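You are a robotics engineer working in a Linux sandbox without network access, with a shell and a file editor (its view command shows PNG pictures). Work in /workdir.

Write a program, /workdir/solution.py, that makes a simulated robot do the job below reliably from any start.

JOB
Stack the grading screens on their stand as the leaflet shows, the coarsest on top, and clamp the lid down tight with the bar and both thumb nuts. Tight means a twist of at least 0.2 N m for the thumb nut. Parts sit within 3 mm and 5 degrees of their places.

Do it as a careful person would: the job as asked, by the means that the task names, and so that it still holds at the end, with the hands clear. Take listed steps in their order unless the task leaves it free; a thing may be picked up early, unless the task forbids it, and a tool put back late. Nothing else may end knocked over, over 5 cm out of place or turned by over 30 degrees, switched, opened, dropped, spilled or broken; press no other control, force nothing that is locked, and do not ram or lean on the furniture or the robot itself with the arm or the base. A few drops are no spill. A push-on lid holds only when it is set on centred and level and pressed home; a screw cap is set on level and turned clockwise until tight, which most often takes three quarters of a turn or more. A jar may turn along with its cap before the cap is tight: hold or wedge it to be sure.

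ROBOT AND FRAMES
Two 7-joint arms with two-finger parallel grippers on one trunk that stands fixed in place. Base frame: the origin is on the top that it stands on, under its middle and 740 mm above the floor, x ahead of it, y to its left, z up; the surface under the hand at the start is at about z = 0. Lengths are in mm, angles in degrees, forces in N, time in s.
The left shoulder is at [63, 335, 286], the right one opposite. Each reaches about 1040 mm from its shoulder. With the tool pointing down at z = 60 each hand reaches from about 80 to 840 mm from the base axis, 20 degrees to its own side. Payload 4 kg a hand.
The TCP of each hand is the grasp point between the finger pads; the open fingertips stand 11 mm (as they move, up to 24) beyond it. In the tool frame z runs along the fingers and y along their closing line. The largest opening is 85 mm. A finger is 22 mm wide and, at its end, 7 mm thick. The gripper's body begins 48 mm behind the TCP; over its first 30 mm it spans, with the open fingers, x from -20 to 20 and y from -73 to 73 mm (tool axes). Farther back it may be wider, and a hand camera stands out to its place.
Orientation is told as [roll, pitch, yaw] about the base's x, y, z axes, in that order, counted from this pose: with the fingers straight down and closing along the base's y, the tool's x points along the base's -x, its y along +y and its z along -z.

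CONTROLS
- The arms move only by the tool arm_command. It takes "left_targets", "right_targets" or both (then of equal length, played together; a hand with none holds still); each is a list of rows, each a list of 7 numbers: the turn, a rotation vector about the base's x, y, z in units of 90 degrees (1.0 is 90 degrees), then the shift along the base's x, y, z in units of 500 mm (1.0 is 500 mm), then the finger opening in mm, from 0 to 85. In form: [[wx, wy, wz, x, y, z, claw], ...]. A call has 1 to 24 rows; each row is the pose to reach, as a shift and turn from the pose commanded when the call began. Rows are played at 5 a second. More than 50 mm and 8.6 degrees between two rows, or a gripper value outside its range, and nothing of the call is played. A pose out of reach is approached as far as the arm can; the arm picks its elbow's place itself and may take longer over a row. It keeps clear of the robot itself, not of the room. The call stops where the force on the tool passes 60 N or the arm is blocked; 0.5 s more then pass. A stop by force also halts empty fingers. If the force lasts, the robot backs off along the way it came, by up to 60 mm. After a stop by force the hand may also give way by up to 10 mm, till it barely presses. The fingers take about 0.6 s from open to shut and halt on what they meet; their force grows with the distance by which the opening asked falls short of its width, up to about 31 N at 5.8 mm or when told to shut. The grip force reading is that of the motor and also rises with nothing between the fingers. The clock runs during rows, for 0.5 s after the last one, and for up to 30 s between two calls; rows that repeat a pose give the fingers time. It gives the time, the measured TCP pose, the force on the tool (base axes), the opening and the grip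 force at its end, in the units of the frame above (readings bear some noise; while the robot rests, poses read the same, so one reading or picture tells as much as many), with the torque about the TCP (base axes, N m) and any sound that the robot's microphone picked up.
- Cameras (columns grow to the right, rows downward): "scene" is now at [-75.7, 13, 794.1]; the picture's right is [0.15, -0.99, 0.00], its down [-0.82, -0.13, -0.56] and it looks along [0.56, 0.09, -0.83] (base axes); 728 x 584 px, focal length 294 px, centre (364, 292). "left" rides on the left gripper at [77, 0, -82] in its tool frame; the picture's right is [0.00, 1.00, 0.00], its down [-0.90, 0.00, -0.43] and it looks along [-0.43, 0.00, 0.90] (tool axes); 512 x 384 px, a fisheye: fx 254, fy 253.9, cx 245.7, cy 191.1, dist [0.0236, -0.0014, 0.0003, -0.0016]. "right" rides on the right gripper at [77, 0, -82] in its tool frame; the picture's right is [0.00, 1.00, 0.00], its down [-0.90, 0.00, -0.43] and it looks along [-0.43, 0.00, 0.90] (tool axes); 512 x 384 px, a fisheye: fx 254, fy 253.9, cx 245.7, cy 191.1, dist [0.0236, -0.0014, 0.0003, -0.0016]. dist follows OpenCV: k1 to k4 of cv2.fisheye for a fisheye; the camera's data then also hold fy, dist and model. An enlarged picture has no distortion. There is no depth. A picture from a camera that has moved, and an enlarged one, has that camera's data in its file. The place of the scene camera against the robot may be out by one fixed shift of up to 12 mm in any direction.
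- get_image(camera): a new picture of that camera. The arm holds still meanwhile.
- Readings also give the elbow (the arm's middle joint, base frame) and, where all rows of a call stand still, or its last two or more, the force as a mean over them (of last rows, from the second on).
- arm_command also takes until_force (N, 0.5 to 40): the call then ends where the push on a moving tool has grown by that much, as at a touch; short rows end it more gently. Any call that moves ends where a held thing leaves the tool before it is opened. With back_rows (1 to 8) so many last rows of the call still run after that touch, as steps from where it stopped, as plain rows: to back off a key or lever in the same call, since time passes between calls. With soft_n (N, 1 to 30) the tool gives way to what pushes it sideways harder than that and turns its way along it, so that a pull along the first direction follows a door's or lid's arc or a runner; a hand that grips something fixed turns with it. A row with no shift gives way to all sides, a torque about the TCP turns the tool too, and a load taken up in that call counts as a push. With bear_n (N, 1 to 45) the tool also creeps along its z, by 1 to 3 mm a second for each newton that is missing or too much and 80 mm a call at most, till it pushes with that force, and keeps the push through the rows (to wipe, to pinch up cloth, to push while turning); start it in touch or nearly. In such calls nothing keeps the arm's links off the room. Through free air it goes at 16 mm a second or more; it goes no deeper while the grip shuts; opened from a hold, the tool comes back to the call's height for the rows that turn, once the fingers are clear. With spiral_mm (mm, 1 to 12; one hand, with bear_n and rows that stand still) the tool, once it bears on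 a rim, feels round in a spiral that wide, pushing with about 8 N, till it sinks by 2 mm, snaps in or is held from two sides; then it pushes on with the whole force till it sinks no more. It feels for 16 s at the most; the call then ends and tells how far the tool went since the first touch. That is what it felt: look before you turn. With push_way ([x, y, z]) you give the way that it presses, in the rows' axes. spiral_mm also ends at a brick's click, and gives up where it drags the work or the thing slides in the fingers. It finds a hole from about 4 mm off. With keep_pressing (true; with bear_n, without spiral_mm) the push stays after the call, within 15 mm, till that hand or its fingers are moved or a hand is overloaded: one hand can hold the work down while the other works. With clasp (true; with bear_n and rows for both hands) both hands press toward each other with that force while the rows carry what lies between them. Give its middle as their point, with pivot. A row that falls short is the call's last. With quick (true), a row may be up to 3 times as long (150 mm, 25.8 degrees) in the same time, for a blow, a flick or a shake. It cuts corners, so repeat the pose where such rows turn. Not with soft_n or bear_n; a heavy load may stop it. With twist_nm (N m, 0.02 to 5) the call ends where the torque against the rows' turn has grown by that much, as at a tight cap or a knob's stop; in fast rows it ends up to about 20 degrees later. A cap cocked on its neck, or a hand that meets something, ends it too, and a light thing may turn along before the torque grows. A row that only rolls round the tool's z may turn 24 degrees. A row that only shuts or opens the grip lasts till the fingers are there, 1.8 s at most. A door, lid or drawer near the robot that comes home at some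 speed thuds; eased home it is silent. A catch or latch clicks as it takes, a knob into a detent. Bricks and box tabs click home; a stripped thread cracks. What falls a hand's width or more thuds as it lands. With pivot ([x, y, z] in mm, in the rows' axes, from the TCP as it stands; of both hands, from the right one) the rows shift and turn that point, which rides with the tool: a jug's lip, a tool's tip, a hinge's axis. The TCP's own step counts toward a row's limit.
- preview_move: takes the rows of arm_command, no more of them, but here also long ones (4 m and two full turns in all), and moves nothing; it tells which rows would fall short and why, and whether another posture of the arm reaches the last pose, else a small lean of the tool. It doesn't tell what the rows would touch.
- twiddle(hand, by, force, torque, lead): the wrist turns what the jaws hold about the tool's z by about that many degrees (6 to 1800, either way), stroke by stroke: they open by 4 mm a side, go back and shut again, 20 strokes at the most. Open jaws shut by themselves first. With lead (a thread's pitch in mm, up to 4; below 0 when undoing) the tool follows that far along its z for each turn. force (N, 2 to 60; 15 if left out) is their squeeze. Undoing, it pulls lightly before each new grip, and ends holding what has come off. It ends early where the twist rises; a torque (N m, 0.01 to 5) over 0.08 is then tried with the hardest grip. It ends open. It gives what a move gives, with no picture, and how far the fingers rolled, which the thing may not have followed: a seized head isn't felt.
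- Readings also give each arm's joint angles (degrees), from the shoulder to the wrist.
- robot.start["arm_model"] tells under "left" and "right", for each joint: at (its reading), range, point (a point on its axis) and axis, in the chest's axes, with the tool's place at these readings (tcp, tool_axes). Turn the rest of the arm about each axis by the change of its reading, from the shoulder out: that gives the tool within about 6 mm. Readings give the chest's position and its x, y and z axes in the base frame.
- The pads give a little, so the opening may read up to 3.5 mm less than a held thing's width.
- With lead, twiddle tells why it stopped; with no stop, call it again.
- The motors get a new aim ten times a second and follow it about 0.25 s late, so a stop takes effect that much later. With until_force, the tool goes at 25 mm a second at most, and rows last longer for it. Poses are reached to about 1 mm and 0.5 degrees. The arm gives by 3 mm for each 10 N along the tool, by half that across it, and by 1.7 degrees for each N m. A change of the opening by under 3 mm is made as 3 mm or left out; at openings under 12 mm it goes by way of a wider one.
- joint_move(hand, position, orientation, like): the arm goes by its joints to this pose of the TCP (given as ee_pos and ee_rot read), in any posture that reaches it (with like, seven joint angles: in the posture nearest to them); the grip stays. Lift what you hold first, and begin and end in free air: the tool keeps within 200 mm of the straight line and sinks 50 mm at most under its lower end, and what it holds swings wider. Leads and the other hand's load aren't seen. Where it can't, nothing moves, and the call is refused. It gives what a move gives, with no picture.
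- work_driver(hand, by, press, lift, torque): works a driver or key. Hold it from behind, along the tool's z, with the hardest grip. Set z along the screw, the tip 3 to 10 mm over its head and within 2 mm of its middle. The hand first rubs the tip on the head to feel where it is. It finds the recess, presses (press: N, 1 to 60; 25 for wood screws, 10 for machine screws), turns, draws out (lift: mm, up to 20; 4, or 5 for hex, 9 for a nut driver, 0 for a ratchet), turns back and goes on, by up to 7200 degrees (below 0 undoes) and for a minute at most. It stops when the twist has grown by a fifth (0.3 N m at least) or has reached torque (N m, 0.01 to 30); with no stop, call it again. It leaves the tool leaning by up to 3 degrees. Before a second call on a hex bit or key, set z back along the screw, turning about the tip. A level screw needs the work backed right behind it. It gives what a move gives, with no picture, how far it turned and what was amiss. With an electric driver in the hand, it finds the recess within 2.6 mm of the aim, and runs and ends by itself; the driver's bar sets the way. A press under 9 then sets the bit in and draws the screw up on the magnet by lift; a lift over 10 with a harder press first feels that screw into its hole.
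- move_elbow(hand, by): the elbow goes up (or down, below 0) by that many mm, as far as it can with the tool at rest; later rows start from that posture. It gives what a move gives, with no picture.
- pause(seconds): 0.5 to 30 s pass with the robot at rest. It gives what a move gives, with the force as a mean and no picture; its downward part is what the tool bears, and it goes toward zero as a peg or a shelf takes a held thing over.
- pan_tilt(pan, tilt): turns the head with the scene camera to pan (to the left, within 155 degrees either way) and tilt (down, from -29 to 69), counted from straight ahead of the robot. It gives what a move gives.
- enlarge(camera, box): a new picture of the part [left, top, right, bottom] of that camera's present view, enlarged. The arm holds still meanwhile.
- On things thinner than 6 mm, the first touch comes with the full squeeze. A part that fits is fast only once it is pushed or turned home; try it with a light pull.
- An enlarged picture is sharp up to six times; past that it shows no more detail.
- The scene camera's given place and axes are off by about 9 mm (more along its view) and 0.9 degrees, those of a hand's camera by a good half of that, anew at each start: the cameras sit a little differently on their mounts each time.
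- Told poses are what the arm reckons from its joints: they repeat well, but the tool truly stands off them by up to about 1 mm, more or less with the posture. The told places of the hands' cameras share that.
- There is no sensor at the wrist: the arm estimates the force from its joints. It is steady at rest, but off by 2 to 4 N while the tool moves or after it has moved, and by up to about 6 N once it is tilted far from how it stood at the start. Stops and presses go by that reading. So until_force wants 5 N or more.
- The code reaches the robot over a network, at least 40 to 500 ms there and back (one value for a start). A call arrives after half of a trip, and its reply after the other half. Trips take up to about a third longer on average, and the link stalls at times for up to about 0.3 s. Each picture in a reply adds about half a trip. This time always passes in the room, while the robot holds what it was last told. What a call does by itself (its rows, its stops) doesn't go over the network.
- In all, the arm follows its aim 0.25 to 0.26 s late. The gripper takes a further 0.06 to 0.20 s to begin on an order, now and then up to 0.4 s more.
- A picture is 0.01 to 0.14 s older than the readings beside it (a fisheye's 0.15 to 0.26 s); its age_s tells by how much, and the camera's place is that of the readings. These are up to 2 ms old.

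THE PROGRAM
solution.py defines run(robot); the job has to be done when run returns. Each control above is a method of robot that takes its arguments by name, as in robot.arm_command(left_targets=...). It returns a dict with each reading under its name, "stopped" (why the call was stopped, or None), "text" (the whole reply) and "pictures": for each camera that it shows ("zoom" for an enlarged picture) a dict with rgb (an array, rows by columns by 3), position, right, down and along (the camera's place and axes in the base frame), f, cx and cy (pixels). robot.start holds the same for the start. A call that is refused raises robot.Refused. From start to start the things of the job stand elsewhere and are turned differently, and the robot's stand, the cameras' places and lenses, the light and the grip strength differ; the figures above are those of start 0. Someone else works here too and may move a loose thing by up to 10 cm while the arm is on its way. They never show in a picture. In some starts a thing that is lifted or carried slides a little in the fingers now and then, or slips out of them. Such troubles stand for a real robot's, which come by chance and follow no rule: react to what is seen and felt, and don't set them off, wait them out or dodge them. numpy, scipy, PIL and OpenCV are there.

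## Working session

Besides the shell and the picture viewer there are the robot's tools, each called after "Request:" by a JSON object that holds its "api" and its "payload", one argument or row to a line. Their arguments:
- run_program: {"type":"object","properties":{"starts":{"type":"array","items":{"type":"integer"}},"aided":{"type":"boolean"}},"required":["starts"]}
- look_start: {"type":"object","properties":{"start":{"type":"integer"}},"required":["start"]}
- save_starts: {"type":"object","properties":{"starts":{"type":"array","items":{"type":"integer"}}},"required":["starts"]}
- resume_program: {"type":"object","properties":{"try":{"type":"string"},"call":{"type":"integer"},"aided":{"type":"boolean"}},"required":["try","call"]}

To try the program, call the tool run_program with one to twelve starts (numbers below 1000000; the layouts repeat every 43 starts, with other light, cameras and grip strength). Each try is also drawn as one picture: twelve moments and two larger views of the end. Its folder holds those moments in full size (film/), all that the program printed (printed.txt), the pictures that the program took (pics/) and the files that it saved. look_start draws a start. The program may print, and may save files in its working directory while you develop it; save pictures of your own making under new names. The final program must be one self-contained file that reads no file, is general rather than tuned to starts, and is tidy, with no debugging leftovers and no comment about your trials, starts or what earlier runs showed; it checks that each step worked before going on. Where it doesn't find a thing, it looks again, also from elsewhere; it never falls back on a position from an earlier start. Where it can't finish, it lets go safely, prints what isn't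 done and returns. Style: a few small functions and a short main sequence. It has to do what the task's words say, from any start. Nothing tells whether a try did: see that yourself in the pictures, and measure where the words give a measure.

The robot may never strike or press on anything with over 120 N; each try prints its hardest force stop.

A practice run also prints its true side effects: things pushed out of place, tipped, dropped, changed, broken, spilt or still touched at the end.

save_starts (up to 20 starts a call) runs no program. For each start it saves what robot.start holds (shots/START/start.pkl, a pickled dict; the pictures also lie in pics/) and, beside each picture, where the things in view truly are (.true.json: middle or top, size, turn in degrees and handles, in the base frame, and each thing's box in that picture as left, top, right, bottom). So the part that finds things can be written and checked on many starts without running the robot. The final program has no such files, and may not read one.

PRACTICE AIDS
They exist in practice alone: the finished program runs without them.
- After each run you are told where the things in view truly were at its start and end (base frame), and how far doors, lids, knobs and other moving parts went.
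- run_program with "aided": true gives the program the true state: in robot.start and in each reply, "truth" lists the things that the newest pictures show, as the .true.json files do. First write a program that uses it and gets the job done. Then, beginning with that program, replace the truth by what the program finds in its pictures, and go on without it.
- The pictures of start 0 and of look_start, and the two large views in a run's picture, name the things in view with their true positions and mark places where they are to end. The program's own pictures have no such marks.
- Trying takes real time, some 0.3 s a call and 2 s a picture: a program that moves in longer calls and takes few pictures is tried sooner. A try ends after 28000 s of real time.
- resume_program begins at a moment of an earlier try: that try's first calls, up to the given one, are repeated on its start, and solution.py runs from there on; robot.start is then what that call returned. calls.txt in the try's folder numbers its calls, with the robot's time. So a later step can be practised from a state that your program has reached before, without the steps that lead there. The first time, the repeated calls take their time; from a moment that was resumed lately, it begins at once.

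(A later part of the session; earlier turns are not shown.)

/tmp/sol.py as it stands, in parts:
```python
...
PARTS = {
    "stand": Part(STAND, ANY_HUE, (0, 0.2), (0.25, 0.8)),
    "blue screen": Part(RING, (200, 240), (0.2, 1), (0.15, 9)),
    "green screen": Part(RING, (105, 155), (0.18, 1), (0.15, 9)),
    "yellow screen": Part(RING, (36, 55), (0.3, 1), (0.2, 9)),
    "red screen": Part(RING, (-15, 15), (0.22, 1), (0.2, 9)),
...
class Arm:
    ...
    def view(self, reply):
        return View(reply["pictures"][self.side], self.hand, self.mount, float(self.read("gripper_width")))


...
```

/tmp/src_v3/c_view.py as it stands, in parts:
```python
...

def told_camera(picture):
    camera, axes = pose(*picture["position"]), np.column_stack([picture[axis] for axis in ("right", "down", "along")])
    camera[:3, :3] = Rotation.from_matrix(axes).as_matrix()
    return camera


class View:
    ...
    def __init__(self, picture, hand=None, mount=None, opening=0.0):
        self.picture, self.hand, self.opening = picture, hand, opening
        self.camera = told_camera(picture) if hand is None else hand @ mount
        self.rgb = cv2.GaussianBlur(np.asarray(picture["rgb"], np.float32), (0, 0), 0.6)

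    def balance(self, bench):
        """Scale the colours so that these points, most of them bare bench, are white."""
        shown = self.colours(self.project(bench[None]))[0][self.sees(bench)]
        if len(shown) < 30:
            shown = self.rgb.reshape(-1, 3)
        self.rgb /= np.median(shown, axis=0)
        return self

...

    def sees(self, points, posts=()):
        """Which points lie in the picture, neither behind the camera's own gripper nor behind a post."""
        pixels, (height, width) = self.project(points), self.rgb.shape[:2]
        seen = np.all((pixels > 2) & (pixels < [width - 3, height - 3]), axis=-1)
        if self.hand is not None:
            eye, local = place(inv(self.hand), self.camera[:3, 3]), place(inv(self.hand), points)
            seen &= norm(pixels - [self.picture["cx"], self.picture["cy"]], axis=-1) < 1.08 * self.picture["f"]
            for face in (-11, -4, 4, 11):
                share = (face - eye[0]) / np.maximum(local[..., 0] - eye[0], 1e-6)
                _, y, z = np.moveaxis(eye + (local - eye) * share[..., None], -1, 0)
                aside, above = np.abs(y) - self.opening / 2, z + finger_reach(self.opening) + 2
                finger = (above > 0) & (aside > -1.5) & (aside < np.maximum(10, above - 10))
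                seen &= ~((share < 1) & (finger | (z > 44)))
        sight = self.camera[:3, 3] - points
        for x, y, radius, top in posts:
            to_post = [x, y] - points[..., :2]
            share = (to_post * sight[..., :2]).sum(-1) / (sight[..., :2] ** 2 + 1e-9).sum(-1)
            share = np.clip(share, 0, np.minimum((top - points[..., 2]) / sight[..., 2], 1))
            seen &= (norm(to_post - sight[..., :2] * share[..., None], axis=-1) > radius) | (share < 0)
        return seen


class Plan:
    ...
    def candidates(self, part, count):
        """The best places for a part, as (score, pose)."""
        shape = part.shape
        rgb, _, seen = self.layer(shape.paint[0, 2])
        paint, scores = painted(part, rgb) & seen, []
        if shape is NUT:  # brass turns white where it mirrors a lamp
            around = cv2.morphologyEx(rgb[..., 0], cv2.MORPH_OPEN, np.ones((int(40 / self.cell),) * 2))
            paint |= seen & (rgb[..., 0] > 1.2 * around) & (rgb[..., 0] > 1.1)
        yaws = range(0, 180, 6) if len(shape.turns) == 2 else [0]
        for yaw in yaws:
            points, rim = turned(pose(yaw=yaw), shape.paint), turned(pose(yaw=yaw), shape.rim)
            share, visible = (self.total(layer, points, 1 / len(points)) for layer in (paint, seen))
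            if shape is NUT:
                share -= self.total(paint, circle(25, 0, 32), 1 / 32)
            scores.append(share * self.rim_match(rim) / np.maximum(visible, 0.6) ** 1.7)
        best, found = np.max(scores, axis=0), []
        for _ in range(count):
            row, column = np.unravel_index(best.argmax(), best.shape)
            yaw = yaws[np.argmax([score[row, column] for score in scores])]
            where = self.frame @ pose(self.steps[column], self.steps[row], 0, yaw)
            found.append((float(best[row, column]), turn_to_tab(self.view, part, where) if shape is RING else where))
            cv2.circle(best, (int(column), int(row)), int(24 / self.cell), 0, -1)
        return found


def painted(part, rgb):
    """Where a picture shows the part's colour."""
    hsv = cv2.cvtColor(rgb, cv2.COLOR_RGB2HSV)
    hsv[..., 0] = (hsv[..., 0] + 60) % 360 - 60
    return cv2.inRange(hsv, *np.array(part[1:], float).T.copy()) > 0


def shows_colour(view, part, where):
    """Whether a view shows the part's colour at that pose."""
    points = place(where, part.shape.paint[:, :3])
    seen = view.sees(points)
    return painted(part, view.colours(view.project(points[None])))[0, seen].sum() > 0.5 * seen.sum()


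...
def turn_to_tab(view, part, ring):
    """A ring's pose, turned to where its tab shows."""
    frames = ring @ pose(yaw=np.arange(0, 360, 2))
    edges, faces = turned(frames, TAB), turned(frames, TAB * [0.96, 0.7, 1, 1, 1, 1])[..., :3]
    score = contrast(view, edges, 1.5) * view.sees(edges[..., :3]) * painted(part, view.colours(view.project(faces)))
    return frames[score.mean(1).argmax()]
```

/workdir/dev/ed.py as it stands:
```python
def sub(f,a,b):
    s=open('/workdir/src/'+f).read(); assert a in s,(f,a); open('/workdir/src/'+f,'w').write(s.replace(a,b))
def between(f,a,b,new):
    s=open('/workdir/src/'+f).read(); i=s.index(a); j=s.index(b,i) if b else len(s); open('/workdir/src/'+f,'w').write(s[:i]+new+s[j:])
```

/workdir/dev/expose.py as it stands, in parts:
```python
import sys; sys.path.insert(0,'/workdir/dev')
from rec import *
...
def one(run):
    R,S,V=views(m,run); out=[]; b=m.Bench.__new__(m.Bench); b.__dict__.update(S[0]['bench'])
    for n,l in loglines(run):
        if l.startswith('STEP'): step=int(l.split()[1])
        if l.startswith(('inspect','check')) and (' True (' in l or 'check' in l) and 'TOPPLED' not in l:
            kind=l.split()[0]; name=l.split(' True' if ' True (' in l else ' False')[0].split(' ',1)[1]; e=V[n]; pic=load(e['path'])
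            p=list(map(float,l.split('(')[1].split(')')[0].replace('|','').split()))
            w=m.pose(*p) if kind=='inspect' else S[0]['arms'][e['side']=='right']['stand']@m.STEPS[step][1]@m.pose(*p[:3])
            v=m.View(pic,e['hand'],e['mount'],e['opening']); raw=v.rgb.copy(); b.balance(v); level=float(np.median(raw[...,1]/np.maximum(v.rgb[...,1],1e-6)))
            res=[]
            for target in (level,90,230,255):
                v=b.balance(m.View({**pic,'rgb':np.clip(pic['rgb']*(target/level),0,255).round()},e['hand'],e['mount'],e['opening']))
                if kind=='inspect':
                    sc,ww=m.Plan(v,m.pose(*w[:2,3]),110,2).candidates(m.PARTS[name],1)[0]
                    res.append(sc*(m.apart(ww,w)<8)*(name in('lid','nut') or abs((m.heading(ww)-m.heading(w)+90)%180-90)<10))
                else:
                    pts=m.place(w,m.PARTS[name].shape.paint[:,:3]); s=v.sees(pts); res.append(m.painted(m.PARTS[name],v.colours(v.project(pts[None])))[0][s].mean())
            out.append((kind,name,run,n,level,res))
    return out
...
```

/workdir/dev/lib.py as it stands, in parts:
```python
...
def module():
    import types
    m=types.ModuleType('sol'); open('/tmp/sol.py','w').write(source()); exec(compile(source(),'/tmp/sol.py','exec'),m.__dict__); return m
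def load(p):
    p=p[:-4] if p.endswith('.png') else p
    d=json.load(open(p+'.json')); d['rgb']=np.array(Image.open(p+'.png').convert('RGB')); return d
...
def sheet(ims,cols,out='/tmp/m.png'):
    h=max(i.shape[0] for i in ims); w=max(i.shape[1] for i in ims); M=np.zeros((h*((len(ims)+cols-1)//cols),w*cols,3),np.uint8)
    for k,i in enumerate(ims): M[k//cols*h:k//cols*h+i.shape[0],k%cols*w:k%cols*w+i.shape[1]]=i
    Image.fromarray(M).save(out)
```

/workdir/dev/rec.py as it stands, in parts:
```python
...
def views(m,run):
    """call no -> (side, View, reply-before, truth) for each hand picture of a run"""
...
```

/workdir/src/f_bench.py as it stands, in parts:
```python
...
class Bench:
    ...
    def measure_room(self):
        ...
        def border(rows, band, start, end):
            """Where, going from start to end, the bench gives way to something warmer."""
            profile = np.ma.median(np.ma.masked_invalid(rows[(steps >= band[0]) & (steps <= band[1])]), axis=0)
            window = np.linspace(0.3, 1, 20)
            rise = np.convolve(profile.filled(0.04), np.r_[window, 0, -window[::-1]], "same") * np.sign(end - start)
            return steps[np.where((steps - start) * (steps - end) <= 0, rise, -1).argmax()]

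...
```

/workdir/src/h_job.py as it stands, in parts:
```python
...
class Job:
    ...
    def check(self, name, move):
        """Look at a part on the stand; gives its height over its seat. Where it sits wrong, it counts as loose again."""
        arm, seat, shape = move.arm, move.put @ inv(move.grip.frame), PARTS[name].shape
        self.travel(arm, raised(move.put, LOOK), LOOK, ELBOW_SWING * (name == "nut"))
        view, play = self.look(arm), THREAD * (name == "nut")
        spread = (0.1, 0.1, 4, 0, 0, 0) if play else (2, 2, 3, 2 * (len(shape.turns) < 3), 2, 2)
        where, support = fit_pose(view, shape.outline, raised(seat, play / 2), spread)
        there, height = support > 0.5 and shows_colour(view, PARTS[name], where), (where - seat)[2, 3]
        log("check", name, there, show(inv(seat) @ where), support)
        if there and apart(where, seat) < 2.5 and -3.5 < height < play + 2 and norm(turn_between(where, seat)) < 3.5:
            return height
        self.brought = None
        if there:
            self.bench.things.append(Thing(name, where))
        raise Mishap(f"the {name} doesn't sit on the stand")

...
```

```bash
cd /workdir; cat > /tmp/e.py <<'E'
import sys; sys.path.insert(0,'/workdir/dev')
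from ed import *
sub('c_view.py','''(0, 0), 0.6)

    def balance''','''(0, 0), 0.6)
        self.full = 240.0  # the red value from which the picture is burnt out

    def balance''')
sub('c_view.py','''        self.rgb /= np.median(shown, axis=0)
''','''        white = np.median(shown, axis=0)
        self.rgb, self.full = self.rgb / white, self.full / white[0]
''')
sub('c_view.py','''    def sees(self, points''','''    def painted(self, part, rgb):
        """Which of these colours are the part's; a warm one turns yellower where it is burnt out."""
        hue, saturation, brightness = np.moveaxis(cv2.cvtColor(rgb, cv2.COLOR_RGB2HSV), -1, 0)
        hue, drift = (hue + 60) % 360 - 60, 24 * (rgb[..., 0] > self.full)
        return (within(hue, part.hue[0], part.hue[1] + drift) & within(saturation, *part.saturation)
                & within(brightness, *part.brightness))

    def sees(self, points''')
between('c_view.py','def painted(part, rgb)','def shows_colour','')
sub('c_view.py','def told_camera(','''def within(values, low, high):
    return (values >= low) & (values <= high)


def told_camera(''')
sub('c_view.py','painted(part, rgb) & seen','self.view.painted(part, rgb) & seen')
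sub('c_view.py','return painted(part,','return view.painted(part,')
sub('c_view.py','* painted(part,','* view.painted(part,')
sub('f_bench.py','rows[(steps >= band[0]) & (steps <= band[1])]','rows[within(steps, *band)]')
sub('h_job.py','''there, height = support > 0.5 and shows_colour(view, PARTS[name], where), (where - seat)[2, 3]''','''there, height = support > (0.5 if shows_colour(view, PARTS[name], where) else 0.8), (where - seat)[2, 3]''')
E
python /tmp/e.py; sed -i 's/m\.painted(/v.painted(/' dev/expose.py; OMP_NUM_THREADS=1 python dev/expose.py 023 024; cat > /tmp/a.py <<'E'
import sys; sys.path.insert(0,'/workdir/dev')
from rec import *
import cv2
m=module(); ims=[]
out=[o for o in pickle.load(open('/tmp/expose.pkl','rb')) if o[0]=='inspect' and min(o[5][:3])<0.62]
for kind,name,run,n,level,res in out[:12]:
    print(name,run,n,round(level),np.round(res,2)); R,S,V=views(m,run); e=V[n]; rgb=load(e['path'])['rgb']
    ims.append(np.vstack([rgb[40:240,146:346],np.uint8(np.clip(rgb*(230/level),0,255))[40:240,146:346]]))
sheet(ims,6)
E
python /tmp/a.py
```

```text
levels [ 93. 119. 155. 190. 223.]
inspect blue screen 27 min [0.55 0.55 0.55 0.55] p10 [0.84 0.84 0.84 0.75] fail [1 1 1 1]
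inspect green screen 29 min [0.75 0.75 0.74 0.69] p10 [0.8  0.8  0.77 0.73] fail [0 0 0 0]
inspect yellow screen 31 min [0.86 0.66 0.74 0.69] p10 [0.88 0.86 0.78 0.72] fail [0 0 0 0]
inspect red screen 29 min [0.84 0.84 0.69 0.71] p10 [0.87 0.87 0.83 0.81] fail [0 0 0 0]
inspect bar 35 min [0.73 0.73 0.52 0.42] p10 [0.8  0.81 0.65 0.62] fail [0 0 1 2]
inspect lid 26 min [0.75 0.75 0.74 0.71] p10 [0.81 0.81 0.8  0.76] fail [0 0 0 0]
inspect pan 27 min [0.8  0.8  0.74 0.65] p10 [0.82 0.82 0.8  0.77] fail [0 0 0 0]
inspect nut 68 min [0.73 0.73 0.23 0.18] p10 [0.89 0.89 0.63 0.47] fail [ 0  0  4 10]
check blue screen 24 min [1.   1.   1.   0.82] p10 [1.   1.   1.   0.92] fail [0 0 0 0]
check green screen 24 min [1.   1.   1.   0.86] p10 [1.  1.  1.  0.9] fail [0 0 0 0]
check yellow screen 24 min [0.96 0.46 0.9  0.85] p10 [1.   1.   0.93 0.89] fail [0 1 0 0]
check red screen 23 min [1.   1.   1.   0.95] p10 [1.   1.   1.   0.98] fail [0 0 0 0]
check bar 23 min [0.97 0.96 0.96 0.9 ] p10 [0.97 0.97 0.97 0.96] fail [0 0 0 0]
check lid 23 min [1. 1. 1. 1.] p10 [1. 1. 1. 1.] fail [0 0 0 0]
check pan 24 min [0.93 0.93 0.93 0.9 ] p10 [0.98 0.98 0.98 0.93] fail [0 0 0 0]
check nut 140 min [1. 1. 1. 1.] p10 [1. 1. 1. 1.] fail [0 0 0 0]
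bar 023_start0 192 145 [0.89 0.89 0.56 0.56]
bar 023_start17 221 139 [0.85 0.85 0.62 0.42]
nut 023_start17 343 182 [0.9  0.9  0.61 0.42]
blue screen 023_start18 63 144 [0.55 0.55 0.55 0.55]
nut 024_start46 259 200 [0.97 0.97 0.23 0.18]
nut 024_start46 262 197 [0.97 0.97 0.59 0.53]
nut 024_start44 274 142 [0.95 0.95 0.29 0.28]
blue screen 024_start53 67 157 [0.81 0.81 0.6  0.55]
nut 024_start43 276 139 [0.96 0.96 0.25 0.2 ]
bar 024_start57 197 118 [0.87 0.87 0.52 0.44]
nut 024_start57 282 161 [0.97 0.97 0.26 0.22]
```

View /tmp/m.png

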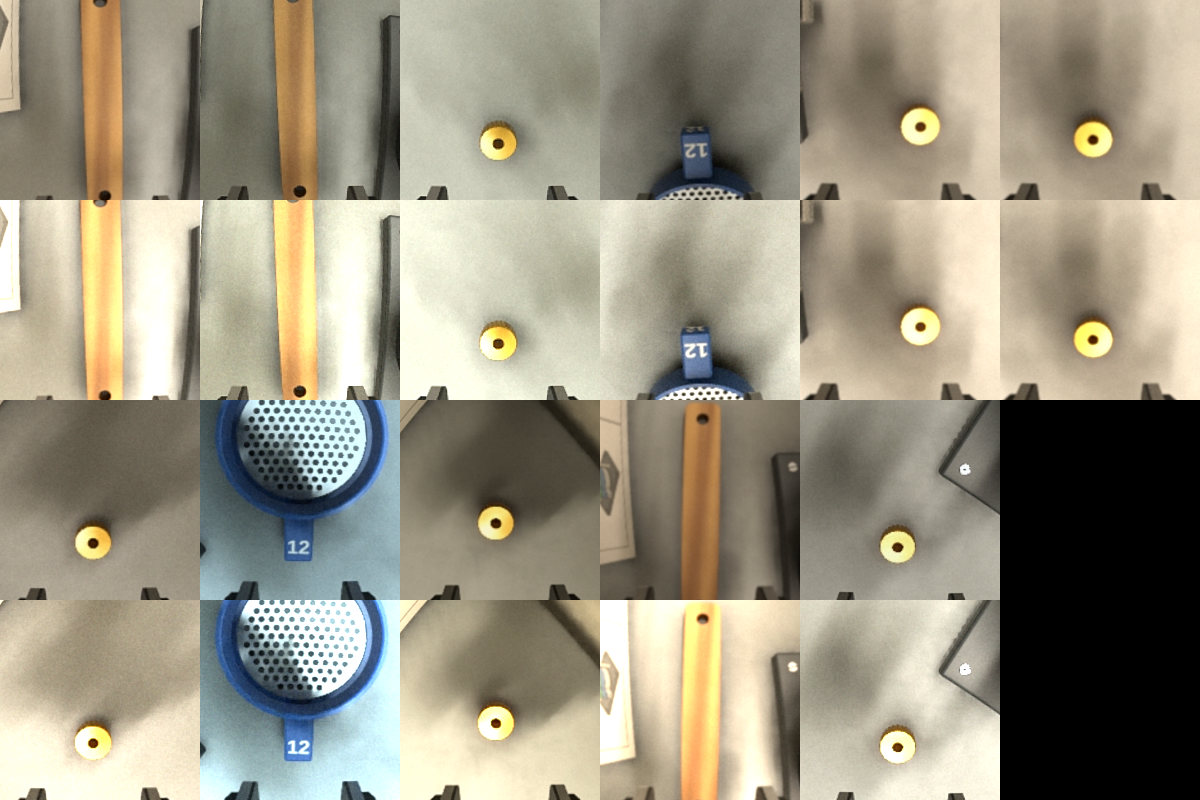

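```bash
cd /workdir; wc -l src/*.py; cat src/a_head.py src/b_parts.py src/c_view.py
```

```text
   96 src/a_head.py
   86 src/b_parts.py
  164 src/c_view.py
   71 src/d_fit.py
  182 src/e_arm.py
  148 src/f_bench.py
  184 src/g_motion.py
  307 src/h_job.py
   93 src/z_debug.py
 1331 total
"""Stack the grading screens on their stand and clamp the lid down with the bar and both nuts.

Poses are 4 x 4 matrices in the base frame, in mm and degrees. A part's frame lies under its
middle with x along its tab or its length; the stand's x points to its front. A hand's frame lies
at the TCP with z up the gripper and x away from the camera, as the robot's [roll, pitch, yaw] has it.
"""
from collections import namedtuple
from contextlib import suppress

import cv2
import numpy as np
from scipy.optimize import least_squares
from scipy.spatial.distance import cdist
from scipy.spatial.transform import Rotation

inv, norm = np.linalg.inv, np.linalg.norm


class Mishap(Exception):
    """A step went wrong; it may be tried again."""


class Slip(Mishap):
    """The hand lost what it held."""


# ---------------------------------------------------------------- geometry

def pose(x=0.0, y=0.0, z=0.0, yaw=0.0, pitch=0.0, roll=0.0):
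    """A pose, or a stack of poses where arrays are given."""
    values = np.stack(np.broadcast_arrays(x, y, z, roll, pitch, yaw), -1)
    matrix = np.tile(np.eye(4), values.shape[:-1] + (1, 1))
    matrix[..., :3, :3] = Rotation.from_euler("xyz", values[..., 3:], degrees=True).as_matrix()
    matrix[..., :3, 3] = values[..., :3]
    return matrix


def raised(frame, by):
    return pose(z=by) @ frame


def place(frame, points):
    """Points of a frame in the base frame."""
    return np.asarray(points, float) @ frame[:3, :3].T + frame[:3, 3]


def turned(frames, edge):
    """An outline's points and tangents in the base frame, for one pose or a stack of them."""
    axes = np.swapaxes(frames[..., :3, :3], -1, -2)
    return np.concatenate([edge[:, :3] @ axes + frames[..., None, :3, 3], edge[:, 3:] @ axes], -1)


def heading(frame):
    return np.degrees(np.arctan2(frame[1, 0], frame[0, 0]))


def flat(frame):
    """The level pose on the bench under a frame."""
    return pose(*frame[:2, 3], 0, heading(frame))


def turn_between(a, b):
    """Rotation vector, in degrees about the base's axes, that takes frame a to frame b."""
    return Rotation.from_matrix(b[:3, :3] @ a[:3, :3].T).as_rotvec(degrees=True)


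def apart(a, b):
    """Level distance between two frames."""
    return norm(a[:2, 3] - b[:2, 3])


def mesh(half, step):
    """Points of a level square grid."""
    steps = np.arange(-half, half + 1, step)
    return np.array([(x, y, 0) for x in steps for y in steps], float)


def circle(radius, z, count, x=0.0, y=0.0):
    """Points of a level circle, each with its tangent."""
    angle = (np.arange(count) + 0.5) * 2 * np.pi / count
    cos, sin, zero = np.cos(angle), np.sin(angle), np.zeros(count)
    return np.c_[x + radius * cos, y + radius * sin, zero + z, -sin, cos, zero]


def line(start, end, count):
    """Points of a straight edge, each with its tangent."""
    way = np.subtract(end, start)
    return np.c_[np.linspace(start, end, count), np.tile(way / norm(way), (count, 1))]


def rectangle(half_x, half_y, z, corner, step):
    """The straight parts of a level rectangle's sides."""
    x, y = half_x - corner, half_y - corner
    return np.vstack([line((-x, s * half_y, z), (x, s * half_y, z), int(2 * x / step) + 2) for s in (-1, 1)]
                     + [line((s * half_x, -y, z), (s * half_x, y, z), int(2 * y / step) + 2) for s in (-1, 1)])


# ---------------------------------------------------------------- the things of the job

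ROD, STUD_TOP, PLATE, LEVEL = 74, 196, 16, 26  # rods' offset, their top, the seat's height, the rise per screen

# rim: edges by which a thing is found; paint: points that show its colour; outline: edges that its pose is
# fitted to; bulk: upright blocks (x, y, half length, half width, rounding, top); turns: yaws at which it is the same
Shape = namedtuple("Shape", "rim paint outline bulk turns")

TAB = np.vstack([line((60, y, 22), (83, y, 22), 8) for y in (-10, 10)] + [line((86.5, -7, 22), (86.5, 7, 22), 5)])
RING = Shape(circle(51, 32, 90), circle(50, 32, 48),
             np.vstack([circle(52.3, 31.5, 60), circle(45.3, 3.4, 60), TAB]),
             [(0, 0, 0, 0, 52, 32), (69, 0, 18, 10, 0, 21)], [0])
LID = Shape(np.vstack([circle(22, 24, 40), circle(52, 10, 40)]), circle(16, 24, 24),
            np.vstack([circle(21.6, 23.3, 40), circle(51.8, 10, 60)]),
            [(0, 0, 0, 0, 52, 11), (0, 0, 0, 0, 22, 24)], range(0, 360, 15))
BAR = Shape(rectangle(89, 14, 14, 5, 3), rectangle(84, 8, 14, 0, 6),
            np.vstack([rectangle(89, 14, 14, 7, 5), circle(4.8, 14, 20, -ROD), circle(4.8, 14, 20, ROD)]),
            [(0, 0, 89, 14, 0, 14)], [0, 180])
BAR_ON_EDGE = Shape(rectangle(89, 7, 28, 3, 3), rectangle(84, 3, 28, 0, 6), rectangle(89, 7, 28, 3, 5),
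                    [(0, 0, 89, 7, 0, 28)], [0, 180])
NUT = Shape(circle(13.5, 14, 32), circle(9.5, 14, 24), np.vstack([circle(13.2, 14, 32), circle(3.9, 14, 24)]),
            [(0, 0, 0, 0, 14, 14)], range(0, 360, 15))
WHEEL_ENDS = np.vstack([line((x, -5, 13.5), (x, 5, 13.5), 7) for x in (-14.5, 14.5)])
NUT_ON_RIM = Shape(np.vstack([WHEEL_ENDS] + [line((-9, y, 24), (9, y, 24), 10) for y in (-7, 7)]),
                   rectangle(11, 4.5, 13.5, 0, 3),
                   np.vstack([WHEEL_ENDS] + [turned(pose(0, y, 13.5, roll=90), circle(13.3, 0, 36)[:18]) for y in (-7, 7)]),
                   [(0, 0, 14, 7, 0, 27)], [0, 180])
PLATE_EDGE = rectangle(65.2, 95.2, 13.5, 8, 12)
STAND = Shape(np.vstack([rectangle(65, 95, 16, 5, 5), circle(53, 19, 40)]), rectangle(58, 66, 16, 0, 8),
              np.vstack([PLATE_EDGE] + [circle(3.75, 17.2, 16, x, y) for x in (-52, 52) for y in (-82, 82)]
                        + [circle(2.9, STUD_TOP, 16, 0, y) for y in (-ROD, ROD)]),
              [(0, 0, 65, 95, 0, 19), (0, -ROD, 0, 0, 7, STUD_TOP), (0, ROD, 0, 0, 7, STUD_TOP)], [0, 180])

# Ranges of hue, saturation and brightness, with the bench as white; the surer colours come first.
Part = namedtuple("Part", "shape hue saturation brightness")
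ANY_HUE = (-60, 300)
PARTS = {
    "stand": Part(STAND, ANY_HUE, (0, 0.2), (0.25, 0.8)),
    "blue screen": Part(RING, (200, 240), (0.2, 1), (0.15, 9)),
    "green screen": Part(RING, (105, 155), (0.18, 1), (0.15, 9)),
    "yellow screen": Part(RING, (36, 55), (0.3, 1), (0.2, 9)),
    "red screen": Part(RING, (-15, 15), (0.22, 1), (0.2, 9)),
    "bar": Part(BAR, (22, 36), (0.27, 1), (0.35, 9)),
    "lid": Part(LID, ANY_HUE, (0, 1), (0, 0.5)),
    "pan": Part(RING, ANY_HUE, (0, 0.22), (0.35, 9)),
    "nut": Part(NUT, (33, 70), (0.25, 1), (0.4, 9)),
}
TOPPLED = {"bar": BAR_ON_EDGE, "nut": NUT_ON_RIM}  # how a part may land when it falls

# The leaflet's steps: each part and its seat on the stand, tabs to the front.
STEPS = [(name, pose(z=PLATE + level * LEVEL)) for level, name in enumerate(
    ["pan", "blue screen", "green screen", "yellow screen", "red screen", "lid"])]
STEPS += [("bar", pose(z=170, yaw=90)), ("nut", pose(y=-ROD, z=184)), ("nut", pose(y=ROD, z=184))]

# frame: the hand in the part's frame; exact: fit to set the part on the stand, not only to shift it on the bench
Grip = namedtuple("Grip", "frame width exact cost")


def finger_reach(opening):
    """How far the fingertips stand beyond the TCP."""
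    return 24 - 13 * (opening / 85) ** 2.2


def grip(x, tip, width, lean, exact, cost=0, yaw=0, around=0):
    """A grip whose lowest fingertip corner is at height tip."""
    tip += 11 * abs(np.sin(np.radians(lean)))
    frame = pose(yaw=around) @ pose(x, 0, tip, yaw, lean) @ pose(z=finger_reach(width))
    return Grip(frame, width, exact, cost + 0.4 * abs(lean))


def grips(shape):
    leans = (0, 10, -10, 20, -20, 30, -30, 40, -40)
    if shape is RING:
        return ([grip(71 - 0.27 * min(lean, 0), 4, 20, lean, -20 <= lean <= 30) for lean in leans if lean >= -30]
                + [grip(71 + 0.27 * max(lean, 0), 4, 20, lean, False, 3, 180) for lean in leans if lean <= 30]
                + [grip(50, 14, 3.5, lean, False, 8, yaw, around)
                   for lean in leans[:5] for yaw in (90, -90) for around in range(45, 316, 45)])
    if shape is BAR:
        return [grip(x, 2.5, 28, lean, x == 0 and abs(lean) <= 20, 0.15 * abs(x)) for lean in leans for x in (0, -45, 45)]
    if shape is BAR_ON_EDGE or shape is NUT_ON_RIM:
        return [grip(0, 19, 20, lean, False) for lean in leans]
    if shape is LID:
        return [grip(-4 * np.tan(np.radians(lean)), 13, 44, lean, -10 <= lean <= 30) for lean in leans]
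    return [grip(-4 * np.tan(np.radians(lean)), 2.5, 27.5, lean, lean == 0) for lean in leans]


# ---------------------------------------------------------------- seeing

def within(values, low, high):
    return (values >= low) & (values <= high)


def told_camera(picture):
    camera, axes = pose(*picture["position"]), np.column_stack([picture[axis] for axis in ("right", "down", "along")])
    camera[:3, :3] = Rotation.from_matrix(axes).as_matrix()
    return camera


class View:
    """A picture with its camera's pose; a hand's picture also knows where that hand's fingers are."""

    def __init__(self, picture, hand=None, mount=None, opening=0.0):
        self.picture, self.hand, self.opening = picture, hand, opening
        self.camera = told_camera(picture) if hand is None else hand @ mount
        self.rgb = cv2.GaussianBlur(np.asarray(picture["rgb"], np.float32), (0, 0), 0.6)
        self.full = 240.0  # the red value from which the picture is burnt out

    def balance(self, bench):
        """Scale the colours so that these points, most of them bare bench, are white."""
        shown = self.colours(self.project(bench[None]))[0][self.sees(bench)]
        if len(shown) < 30:
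            shown = self.rgb.reshape(-1, 3)
        white = np.median(shown, axis=0)
        self.rgb, self.full = self.rgb / white, self.full / white[0]
        return self

    def project(self, points):
        lens = self.picture
        x, y, z = np.moveaxis(place(inv(self.camera), points), -1, 0)
        if lens.get("model") == "fisheye":
            radius = np.hypot(x, y) + 1e-9
            angle = np.minimum(np.arctan2(radius, z), 1.5)
            scale = angle * np.polyval([*lens["dist"][::-1], 1], angle ** 2) / radius
        else:
            scale = 1 / np.maximum(z, 1e-3)
        return np.stack([lens["f"] * x * scale + lens["cx"], lens.get("fy", lens["f"]) * y * scale + lens["cy"]], -1)

    def project_edge(self, edge):
        """An outline's pixels and its directions there."""
        pixels = self.project(edge[..., :3])
        along = self.project(edge[..., :3] + 0.1 * edge[..., 3:]) - pixels
        return pixels, along / (norm(along, axis=-1, keepdims=True) + 1e-9)

    def colours(self, pixels):
        return cv2.remap(self.rgb, pixels.astype(np.float32), None, cv2.INTER_LINEAR, borderMode=cv2.BORDER_REPLICATE)

    def painted(self, part, rgb):
        """Which of these colours are the part's; a warm one turns yellower where it is burnt out."""
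        hue, saturation, brightness = np.moveaxis(cv2.cvtColor(rgb, cv2.COLOR_RGB2HSV), -1, 0)
        hue, drift = (hue + 60) % 360 - 60, 24 * (rgb[..., 0] > self.full)
        return (within(hue, part.hue[0], part.hue[1] + drift) & within(saturation, *part.saturation)
                & within(brightness, *part.brightness))

    def sees(self, points, posts=()):
        """Which points lie in the picture, neither behind the camera's own gripper nor behind a post."""
        pixels, (height, width) = self.project(points), self.rgb.shape[:2]
        seen = np.all((pixels > 2) & (pixels < [width - 3, height - 3]), axis=-1)
        if self.hand is not None:
            eye, local = place(inv(self.hand), self.camera[:3, 3]), place(inv(self.hand), points)
            seen &= norm(pixels - [self.picture["cx"], self.picture["cy"]], axis=-1) < 1.08 * self.picture["f"]
            for face in (-11, -4, 4, 11):
                share = (face - eye[0]) / np.maximum(local[..., 0] - eye[0], 1e-6)
                _, y, z = np.moveaxis(eye + (local - eye) * share[..., None], -1, 0)
                aside, above = np.abs(y) - self.opening / 2, z + finger_reach(self.opening) + 2
                finger = (above > 0) & (aside > -1.5) & (aside < np.maximum(10, above - 10))
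                seen &= ~((share < 1) & (finger | (z > 44)))
        sight = self.camera[:3, 3] - points
        for x, y, radius, top in posts:
            to_post = [x, y] - points[..., :2]
            share = (to_post * sight[..., :2]).sum(-1) / (sight[..., :2] ** 2 + 1e-9).sum(-1)
            share = np.clip(share, 0, np.minimum((top - points[..., 2]) / sight[..., 2], 1))
            seen &= (norm(to_post - sight[..., :2] * share[..., None], axis=-1) > radius) | (share < 0)
        return seen


class Plan:
    """A square of the bench as seen from straight above, rebuilt from one view."""

    def __init__(self, view, frame, half, cell, posts=()):
        self.view, self.frame, self.cell, self.posts = view, frame, cell, posts
        self.steps = np.arange(-half, half + cell / 2, cell)
        self.layers = {}

    def layer(self, z):
        """Colours, edge directions (as doubled angles) and visibility at a height."""
        if z not in self.layers:
            x, y = np.meshgrid(self.steps, self.steps)
            points = place(self.frame, np.dstack([x, y, np.full_like(x, z)]))
            rgb, seen = self.view.colours(self.view.project(points)), self.view.sees(points, self.posts)
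            smooth = cv2.GaussianBlur(np.sqrt(rgb), (0, 0), 0.6)
            slope = cv2.Sobel(smooth, -1, 1, 0) + 1j * cv2.Sobel(smooth, -1, 0, 1)
            edges = (slope ** 2).sum(2) / ((np.abs(slope) ** 2).sum(2) + 0.03)
            self.layers[z] = rgb, edges * seen, seen
        return self.layers[z]

    def total(self, layer, points, weights):
        """For every cell, the weighted sum of a layer over points set off from that cell."""
        cells = np.rint(points[:, 1::-1] / self.cell).astype(int)
        reach = np.abs(cells).max()
        kernel = np.zeros((2 * reach + 1,) * 2, np.float32)
        np.add.at(kernel, tuple((cells + reach).T), weights)
        return cv2.filter2D(layer.astype(np.float32), -1, kernel, borderType=cv2.BORDER_CONSTANT)

    def rim_match(self, rim):
        """For every cell, how well the edges there follow a rim."""
        score = 0
        for z in set(rim[:, 2]):
            level, edges = rim[rim[:, 2] == z], self.layer(z)[1]
            across = -(level[:, 3] + 1j * level[:, 4]) ** 2
            score = score + self.total(edges.real, level, across.real) + self.total(edges.imag, level, across.imag)
        return np.maximum(score / len(rim), 0)

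    def candidates(self, part, count):
        """The best places for a part, as (score, pose)."""
        shape = part.shape
        rgb, _, seen = self.layer(shape.paint[0, 2])
        paint, scores = self.view.painted(part, rgb) & seen, []
        if shape is NUT:  # brass turns white where it mirrors a lamp
            around = cv2.morphologyEx(rgb[..., 0], cv2.MORPH_OPEN, np.ones((int(40 / self.cell),) * 2))
            paint |= seen & (rgb[..., 0] > 1.2 * around) & (rgb[..., 0] > 1.1)
        yaws = range(0, 180, 6) if len(shape.turns) == 2 else [0]
        for yaw in yaws:
            points, rim = turned(pose(yaw=yaw), shape.paint), turned(pose(yaw=yaw), shape.rim)
            share, visible = (self.total(layer, points, 1 / len(points)) for layer in (paint, seen))
            if shape is NUT:
                share -= self.total(paint, circle(25, 0, 32), 1 / 32)
            scores.append(share * self.rim_match(rim) / np.maximum(visible, 0.6) ** 1.7)
        best, found = np.max(scores, axis=0), []
        for _ in range(count):
            row, column = np.unravel_index(best.argmax(), best.shape)
            yaw = yaws[np.argmax([score[row, column] for score in scores])]
            where = self.frame @ pose(self.steps[column], self.steps[row], 0, yaw)
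            found.append((float(best[row, column]), turn_to_tab(self.view, part, where) if shape is RING else where))
            cv2.circle(best, (int(column), int(row)), int(24 / self.cell), 0, -1)
        return found


def shows_colour(view, part, where):
    """Whether a view shows the part's colour at that pose."""
    points = place(where, part.shape.paint[:, :3])
    seen = view.sees(points)
    return view.painted(part, view.colours(view.project(points[None])))[0, seen].sum() > 0.5 * seen.sum()


def contrast(view, edges, gap):
    """For each of several outlines, how clearly the colours differ gap pixels to either side of it."""
    pixels, along = view.project_edge(edges)
    across = gap * along[..., ::-1] * [1, -1]
    step = ((view.colours(pixels + across) ** 0.5 - view.colours(pixels - across) ** 0.5) ** 2).sum(-1)
    return step / (step + 0.01)


def turn_to_tab(view, part, ring):
    """A ring's pose, turned to where its tab shows."""
    frames = ring @ pose(yaw=np.arange(0, 360, 2))
    edges, faces = turned(frames, TAB), turned(frames, TAB * [0.96, 0.7, 1, 1, 1, 1])[..., :3]
    score = contrast(view, edges, 1.5) * view.sees(edges[..., :3]) * view.painted(part, view.colours(view.project(faces)))
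    return frames[score.mean(1).argmax()]
```

```bash
cd /workdir; cat src/d_fit.py src/e_arm.py
```

```text
def trace(view, edge, reach):
    """The picture's edges within reach (pixels) of an outline: their pixels, normals and weights."""
    pixels, along = view.project_edge(edge)
    normal = along[:, ::-1] * [1, -1]
    offsets = np.arange(-reach - 1, reach + 1.25, 0.5)
    grid = pixels[:, None] + offsets[:, None] * normal[:, None]
    profile = np.mean([view.colours(grid + k * along[:, None]) for k in (-1, 0, 1)], axis=0) ** 0.5
    slope = norm(profile[:, 2:] - profile[:, :-2], axis=2)
    before, peak, after = slope[:, :-2], slope[:, 1:-1], slope[:, 2:]
    strength = np.where((peak >= before) & (peak >= after), peak, 0)
    best = np.arange(len(edge)), (np.sqrt(strength) * np.exp(-0.5 * (offsets[2:-2] / reach) ** 2)).argmax(1)
    shift = offsets[2:-2][best[1]] + 0.25 * ((after - before) / np.maximum(2 * peak - before - after, 1e-6))[best]
    weight = (strength[best] ** 2 + 1e-9) / (strength[best] ** 2 + 0.015 ** 2)
    return pixels + np.clip(shift, -reach, reach)[:, None] * normal, normal, weight * view.sees(edge[:, :3])


def damped(misses, scale):
    """Misses shrunk so that large ones count for little."""
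    return np.sign(misses) * scale * np.sqrt(np.log1p((misses / scale) ** 2))


def fit(sights, start, spread, reaches):
    """The parameters for which sights(parameters), a list of (view, outline), follows the pictures' edges.

    Also gives the share of the outlines' visible points that then lie on an edge.
    """
    x = start / spread
    for reach in reaches:
        traces = [trace(view, edge, reach) for view, edge in sights(x * spread)]
        weights = np.concatenate([weight for _, _, weight in traces])

        def misses(x):
            return np.concatenate([((view.project(edge[:, :3]) - pixels) * normal).sum(1)
                                   for (view, edge), (pixels, normal, _) in zip(sights(x * spread), traces)])

        x = least_squares(lambda x: np.r_[damped(misses(x) * weights, reach / 4), 0.5 * x], x, max_nfev=12).x
    return x * spread, float(np.sum(weights * (np.abs(misses(x)) < 1)) / max(np.count_nonzero(weights), 20))


def fit_pose(view, outline, guess, spread, pivot=np.eye(4)):
    """A part's pose near a guess, and how well its outline shows there.

    spread is how far it may be off (x, y, z, yaw, pitch, roll) about a pivot in the part's frame.
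    """
    def posed(x):
        return guess @ pivot @ pose(*np.transpose(x)) @ inv(pivot)

    spread, pool, random = np.maximum(spread, 1e-3), np.zeros((1, 6)), np.random.default_rng(0)
    for scale, gap in ((1, 3), (0.4, 2), (0.2, 1.5), (0.08, 1)):
        trials = np.vstack([pool, random.choice(pool, 900) + scale * spread * random.normal(size=(900, 6))])
        edges = turned(posed(trials), outline)
        seen = view.sees(edges[len(pool) - 1, :, :3])
        score = (contrast(view, edges, gap) * seen).sum(1) / max(seen.sum(), 1) - 0.003 * ((trials / spread) ** 2).sum(1)
        pool = trials[np.argsort(score)[-30:]]
    x, support = fit(lambda x: [(view, turned(posed(x), outline))], pool[-1], spread, (2.5, 2, 1.5))
    return posed(x), support


def fit_mount(views, mount, stand):
    """How a camera truly sits on its hand, and where the stand is, from several views of the stand."""
    def sights(x, outline):
        for view in views:
            view.camera = view.hand @ mount @ pose(*x[:6])
        return [(view, turned(stand @ pose(*x[6:]), outline)) for view in views]

    spread = np.array([5, 5, 5, 0.6, 0.6, 0.6, 8, 8, 1, 3, 0.1, 0.1])
    x, _ = fit(lambda x: sights(x, PLATE_EDGE), np.zeros(12), spread, (14, 8, 4))
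    x, support = fit(lambda x: sights(x, STAND.outline), x, spread, (3, 2, 1.5))
    return mount @ pose(*x[:6]), stand @ pose(*x[6:]), support


# ---------------------------------------------------------------- keeping clear

def blocks(frame, bulk):
    """Upright blocks in the base frame, as rows of x, y, yaw, half length, half width, rounding, top."""
    return [(*place(frame, (x, y, 0))[:2], np.radians(heading(frame)), half_x, half_y, rounding, top + frame[2, 3])
            for x, y, half_x, half_y, rounding, top in bulk]


def distances(points, obstacles):
    """How far each point is from the nearest block."""
    x, y, yaw, half_x, half_y, rounding, top = np.transpose(obstacles)
    local = (points[..., :1] - x + 1j * (points[..., 1:2] - y)) * np.exp(-1j * yaw)

    def outside(a, b):
        return np.hypot(np.maximum(a, 0), np.maximum(b, 0)) + np.minimum(np.maximum(a, b), 0)

    beside = outside(np.abs(local.real) - half_x, np.abs(local.imag) - half_y) - rounding
    return outside(beside, points[..., 2:3] - top).min(-1)


def clearance(balls, obstacles):
    """The least gap between balls (x, y, z, radius) and blocks."""
    return (distances(balls, obstacles) - balls[:, 3]).min()


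def gap_between(balls, others):
    return (cdist(balls[:, :3], others[:, :3]) - balls[:, 3:] - others[:, 3]).min()


def hand_balls(hand, opening):
    """Balls that fill the gripper, its camera and the wrist."""
    half, tip = opening / 2, -finger_reach(opening)
    finger = [(x, half + 3.5, tip + z, 5) for x in (-6.5, 6.5) for z in (4, 13, 22)]
    side = finger + [(0, half + 11, tip + 37, 15), (0, half / 2 + 30, 40, 20), (0, half / 6 + 43, 67, 23), (-50, 22, 148, 30)]
    balls = np.array(side + [(x, -y, z, radius) for x, y, z, radius in side]
                     + [(0, 0, 80, 34), (-76, 0, 97, 24), (-40, 0, 100, 28), (30, 0, 100, 28)]
                     + [(0, 0, z, 46) for z in range(140, 320, 40)], float)
    return np.c_[place(hand, balls[:, :3]), balls[:, 3]]


def part_balls(frame, shape):
    """Small balls round a part's lower edge."""
    return np.c_[place(frame, shape.outline[::3, :3] * [1, 1, 0] + [0, 0, 3]), np.full(len(shape.outline[::3]), 3)]


# ---------------------------------------------------------------- an arm

# What a hand holds: the thing, its pose in the hand, the width that the fingers felt and where the hand took it
Load = namedtuple("Load", "thing held width take")


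class Arm:
    """One arm: its kinematics, its moves and its camera."""

    LOW, HIGH = np.array([-172, -100, -170, 14, -170, 6, -173]), np.array([172, 120, 170, 143, 170, 115, 173])

    def __init__(self, robot, side):
        self.robot, self.side, self.reading = robot, side, robot.start
        self.model = {key: np.array(value, float) for key, value in robot.start["arm_model"][side].items()}
        self.chest = np.array(robot.start["chest position"], float)
        self.shoulder = self.model["point"][1] + self.chest
        self.aim, self.claw = self.hand, 85.0  # the pose and the opening last commanded
        self.mount = inv(self.hand) @ told_camera(robot.start["pictures"][side])
        self.stand, self.level = None, 0.0  # the stand's pose and the bench's height as this arm measures them
        self.load = None

    def read(self, key):
        return np.array(self.reading[f"{self.side}_{key}"], float)

    @property
    def hand(self):
        return pose(*self.read("ee_pos"), *self.read("ee_rot")[::-1])

    @property
    def joints(self):
        return self.read("joint angles")

    def forward(self, joints):
        """The hand's pose, and a point and the axis of each joint."""
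        model, turn, shift, points, axes = self.model, np.eye(3), self.chest, [], []
        for point, axis, angle in zip(model["point"], model["axis"], np.radians(joints - model["at"])):
            points.append(turn @ point + shift)
            axes.append(turn @ axis)
            turn = turn @ cv2.Rodrigues(axis * angle)[0]
            shift = points[-1] - turn @ point
        hand = np.eye(4)
        hand[:3, :3], hand[:3, 3] = turn @ model["tool_axes"].T * [-1, 1, -1], turn @ model["tcp"] + shift
        return hand, np.array(points), np.array(axes)

    def solve(self, goal):
        """Joint angles for a pose with the elbow straight up, or None."""
        x, y, z = place(goal, (0, 0, 309.5)) - self.shoulder
        if not 245 < norm([x, y, z]) < 735:
            return None
        joints = np.array([self.model["axis"][0, 2] * np.degrees(np.arctan2(y, x)), 30, 0, 90, 0, 60, 0])
        hand, _, axes = self.forward(joints)
        joints[6] = turn_between(hand, goal) @ axes[6]
        free = [0, 1, 3, 4, 5, 6]
        for _ in range(25):
            hand, points, axes = self.forward(joints)
            error = np.r_[(goal - hand)[:3, 3] / 300, np.radians(turn_between(hand, goal))]
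            if np.abs(error).max() < 5e-4:
                joints = (joints + 180) % 360 - 180
                return joints if self.margin(joints) > 0 else None
            jacobian = np.c_[np.cross(axes, hand[:3, 3] - points) / 300, axes].T[:, free]
            step = np.linalg.solve(jacobian.T @ jacobian + 1e-4 * np.eye(6), jacobian.T @ error)
            joints[free] += np.degrees(step * min(1, 0.5 / np.abs(step).max()))
        return None

    def margin(self, joints):
        """Degrees left to the nearest joint limit or stretched joint."""
        return min((joints - self.LOW).min(), (self.HIGH - joints).min())

    def link_balls(self, points):
        """Balls that fill the upper arm and the forearm."""
        upper, fore = np.linspace(points[1], points[3], 9)[4:], np.linspace(points[3], points[5], 8)[1:]
        return np.vstack([np.c_[upper, np.full(5, 55)], np.c_[fore, np.full(7, 48)]])

    def balls(self, joints):
        """Balls that fill the arm, its hand and what that holds."""
        hand, points, _ = self.forward(joints)
        held = [part_balls(hand @ self.load.held, self.load.thing.shape)] if self.load else []
        return np.vstack([self.link_balls(points), hand_balls(hand, float(self.read("gripper_width"))), *held])

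    def call(self, control, aim=None, **arguments):
        """Use one of the robot's controls, which is to end at aim; gives why it stopped, or None."""
        try:
            self.reading = getattr(self.robot, control)(**arguments)
        except self.robot.Refused as refusal:
            raise Mishap(f"{control} was refused: {refusal}") from refusal
        stopped = self.reading["stopped"]
        self.aim = self.hand if stopped or aim is None or norm((aim - self.hand)[:3, 3]) > 5 else aim
        if self.load and (self.read("gripper_width") < self.load.width - 2.5 or "left the tool" in str(stopped)):
            raise Slip(f"the {self.load.thing.name} slipped out of the fingers")
        return stopped

    def swing(self, goal, joints):
        """Go to a pose by the joints."""
        angles = Rotation.from_matrix(goal[:3, :3]).as_euler("xyz", degrees=True)
        stopped = self.call("joint_move", goal, hand=self.side, position=goal[:3, 3].tolist(),
                            orientation=angles.tolist(), like=joints.tolist())
        if stopped:
            raise Mishap(stopped)

    def slide(self, goal, step=20, **options):
        """Go straight to a pose, step mm a row; gives why it stopped, or None."""
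        shift, turn = (goal - self.aim)[:3, 3], turn_between(self.aim, goal)
        count = int(np.clip(np.ceil(max(norm(shift) / step, norm(turn) / 4)), 1, 24))
        rows = [[*(turn * share / 90).tolist(), *(shift * share / 500).tolist(), self.claw]
                for share in np.arange(1, count + 1) / count]
        return self.call("arm_command", goal, **{f"{self.side}_targets": rows}, **options)

    def rise(self, by, step=20):
        return self.slide(raised(self.aim, by), step)

    def stay(self, aim, **options):
        rows = [[0, 0, 0, 0, 0, 0, self.claw]] * 2
        return self.call("arm_command", aim, **{f"{self.side}_targets": rows}, **options)

    def jaws(self, opening):
        self.load = None
        if opening != self.claw:
            self.claw = float(opening)
            self.stay(self.aim)

    def twist(self, by, torque):
        """Turn the nut between the fingers clockwise and let go of it; gives whether it bore that torque."""
        self.load = None
        stopped = self.call("twiddle", hand=self.side, by=by, force=15, torque=torque, lead=1.25)
        log("twiddle", stopped, self.reading.get("fingers rolled"), show(self.hand), self.joints)
        self.claw = 48.0
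        self.stay(None)
        return "rose to the torque" in str(stopped)

    def look(self):
        self.call("pause", self.aim, seconds=0.5)
        return self.view(self.robot.get_image(camera=self.side))

    def view(self, reply):
        return View(reply["pictures"][self.side], self.hand, self.mount, float(self.read("gripper_width")))
```

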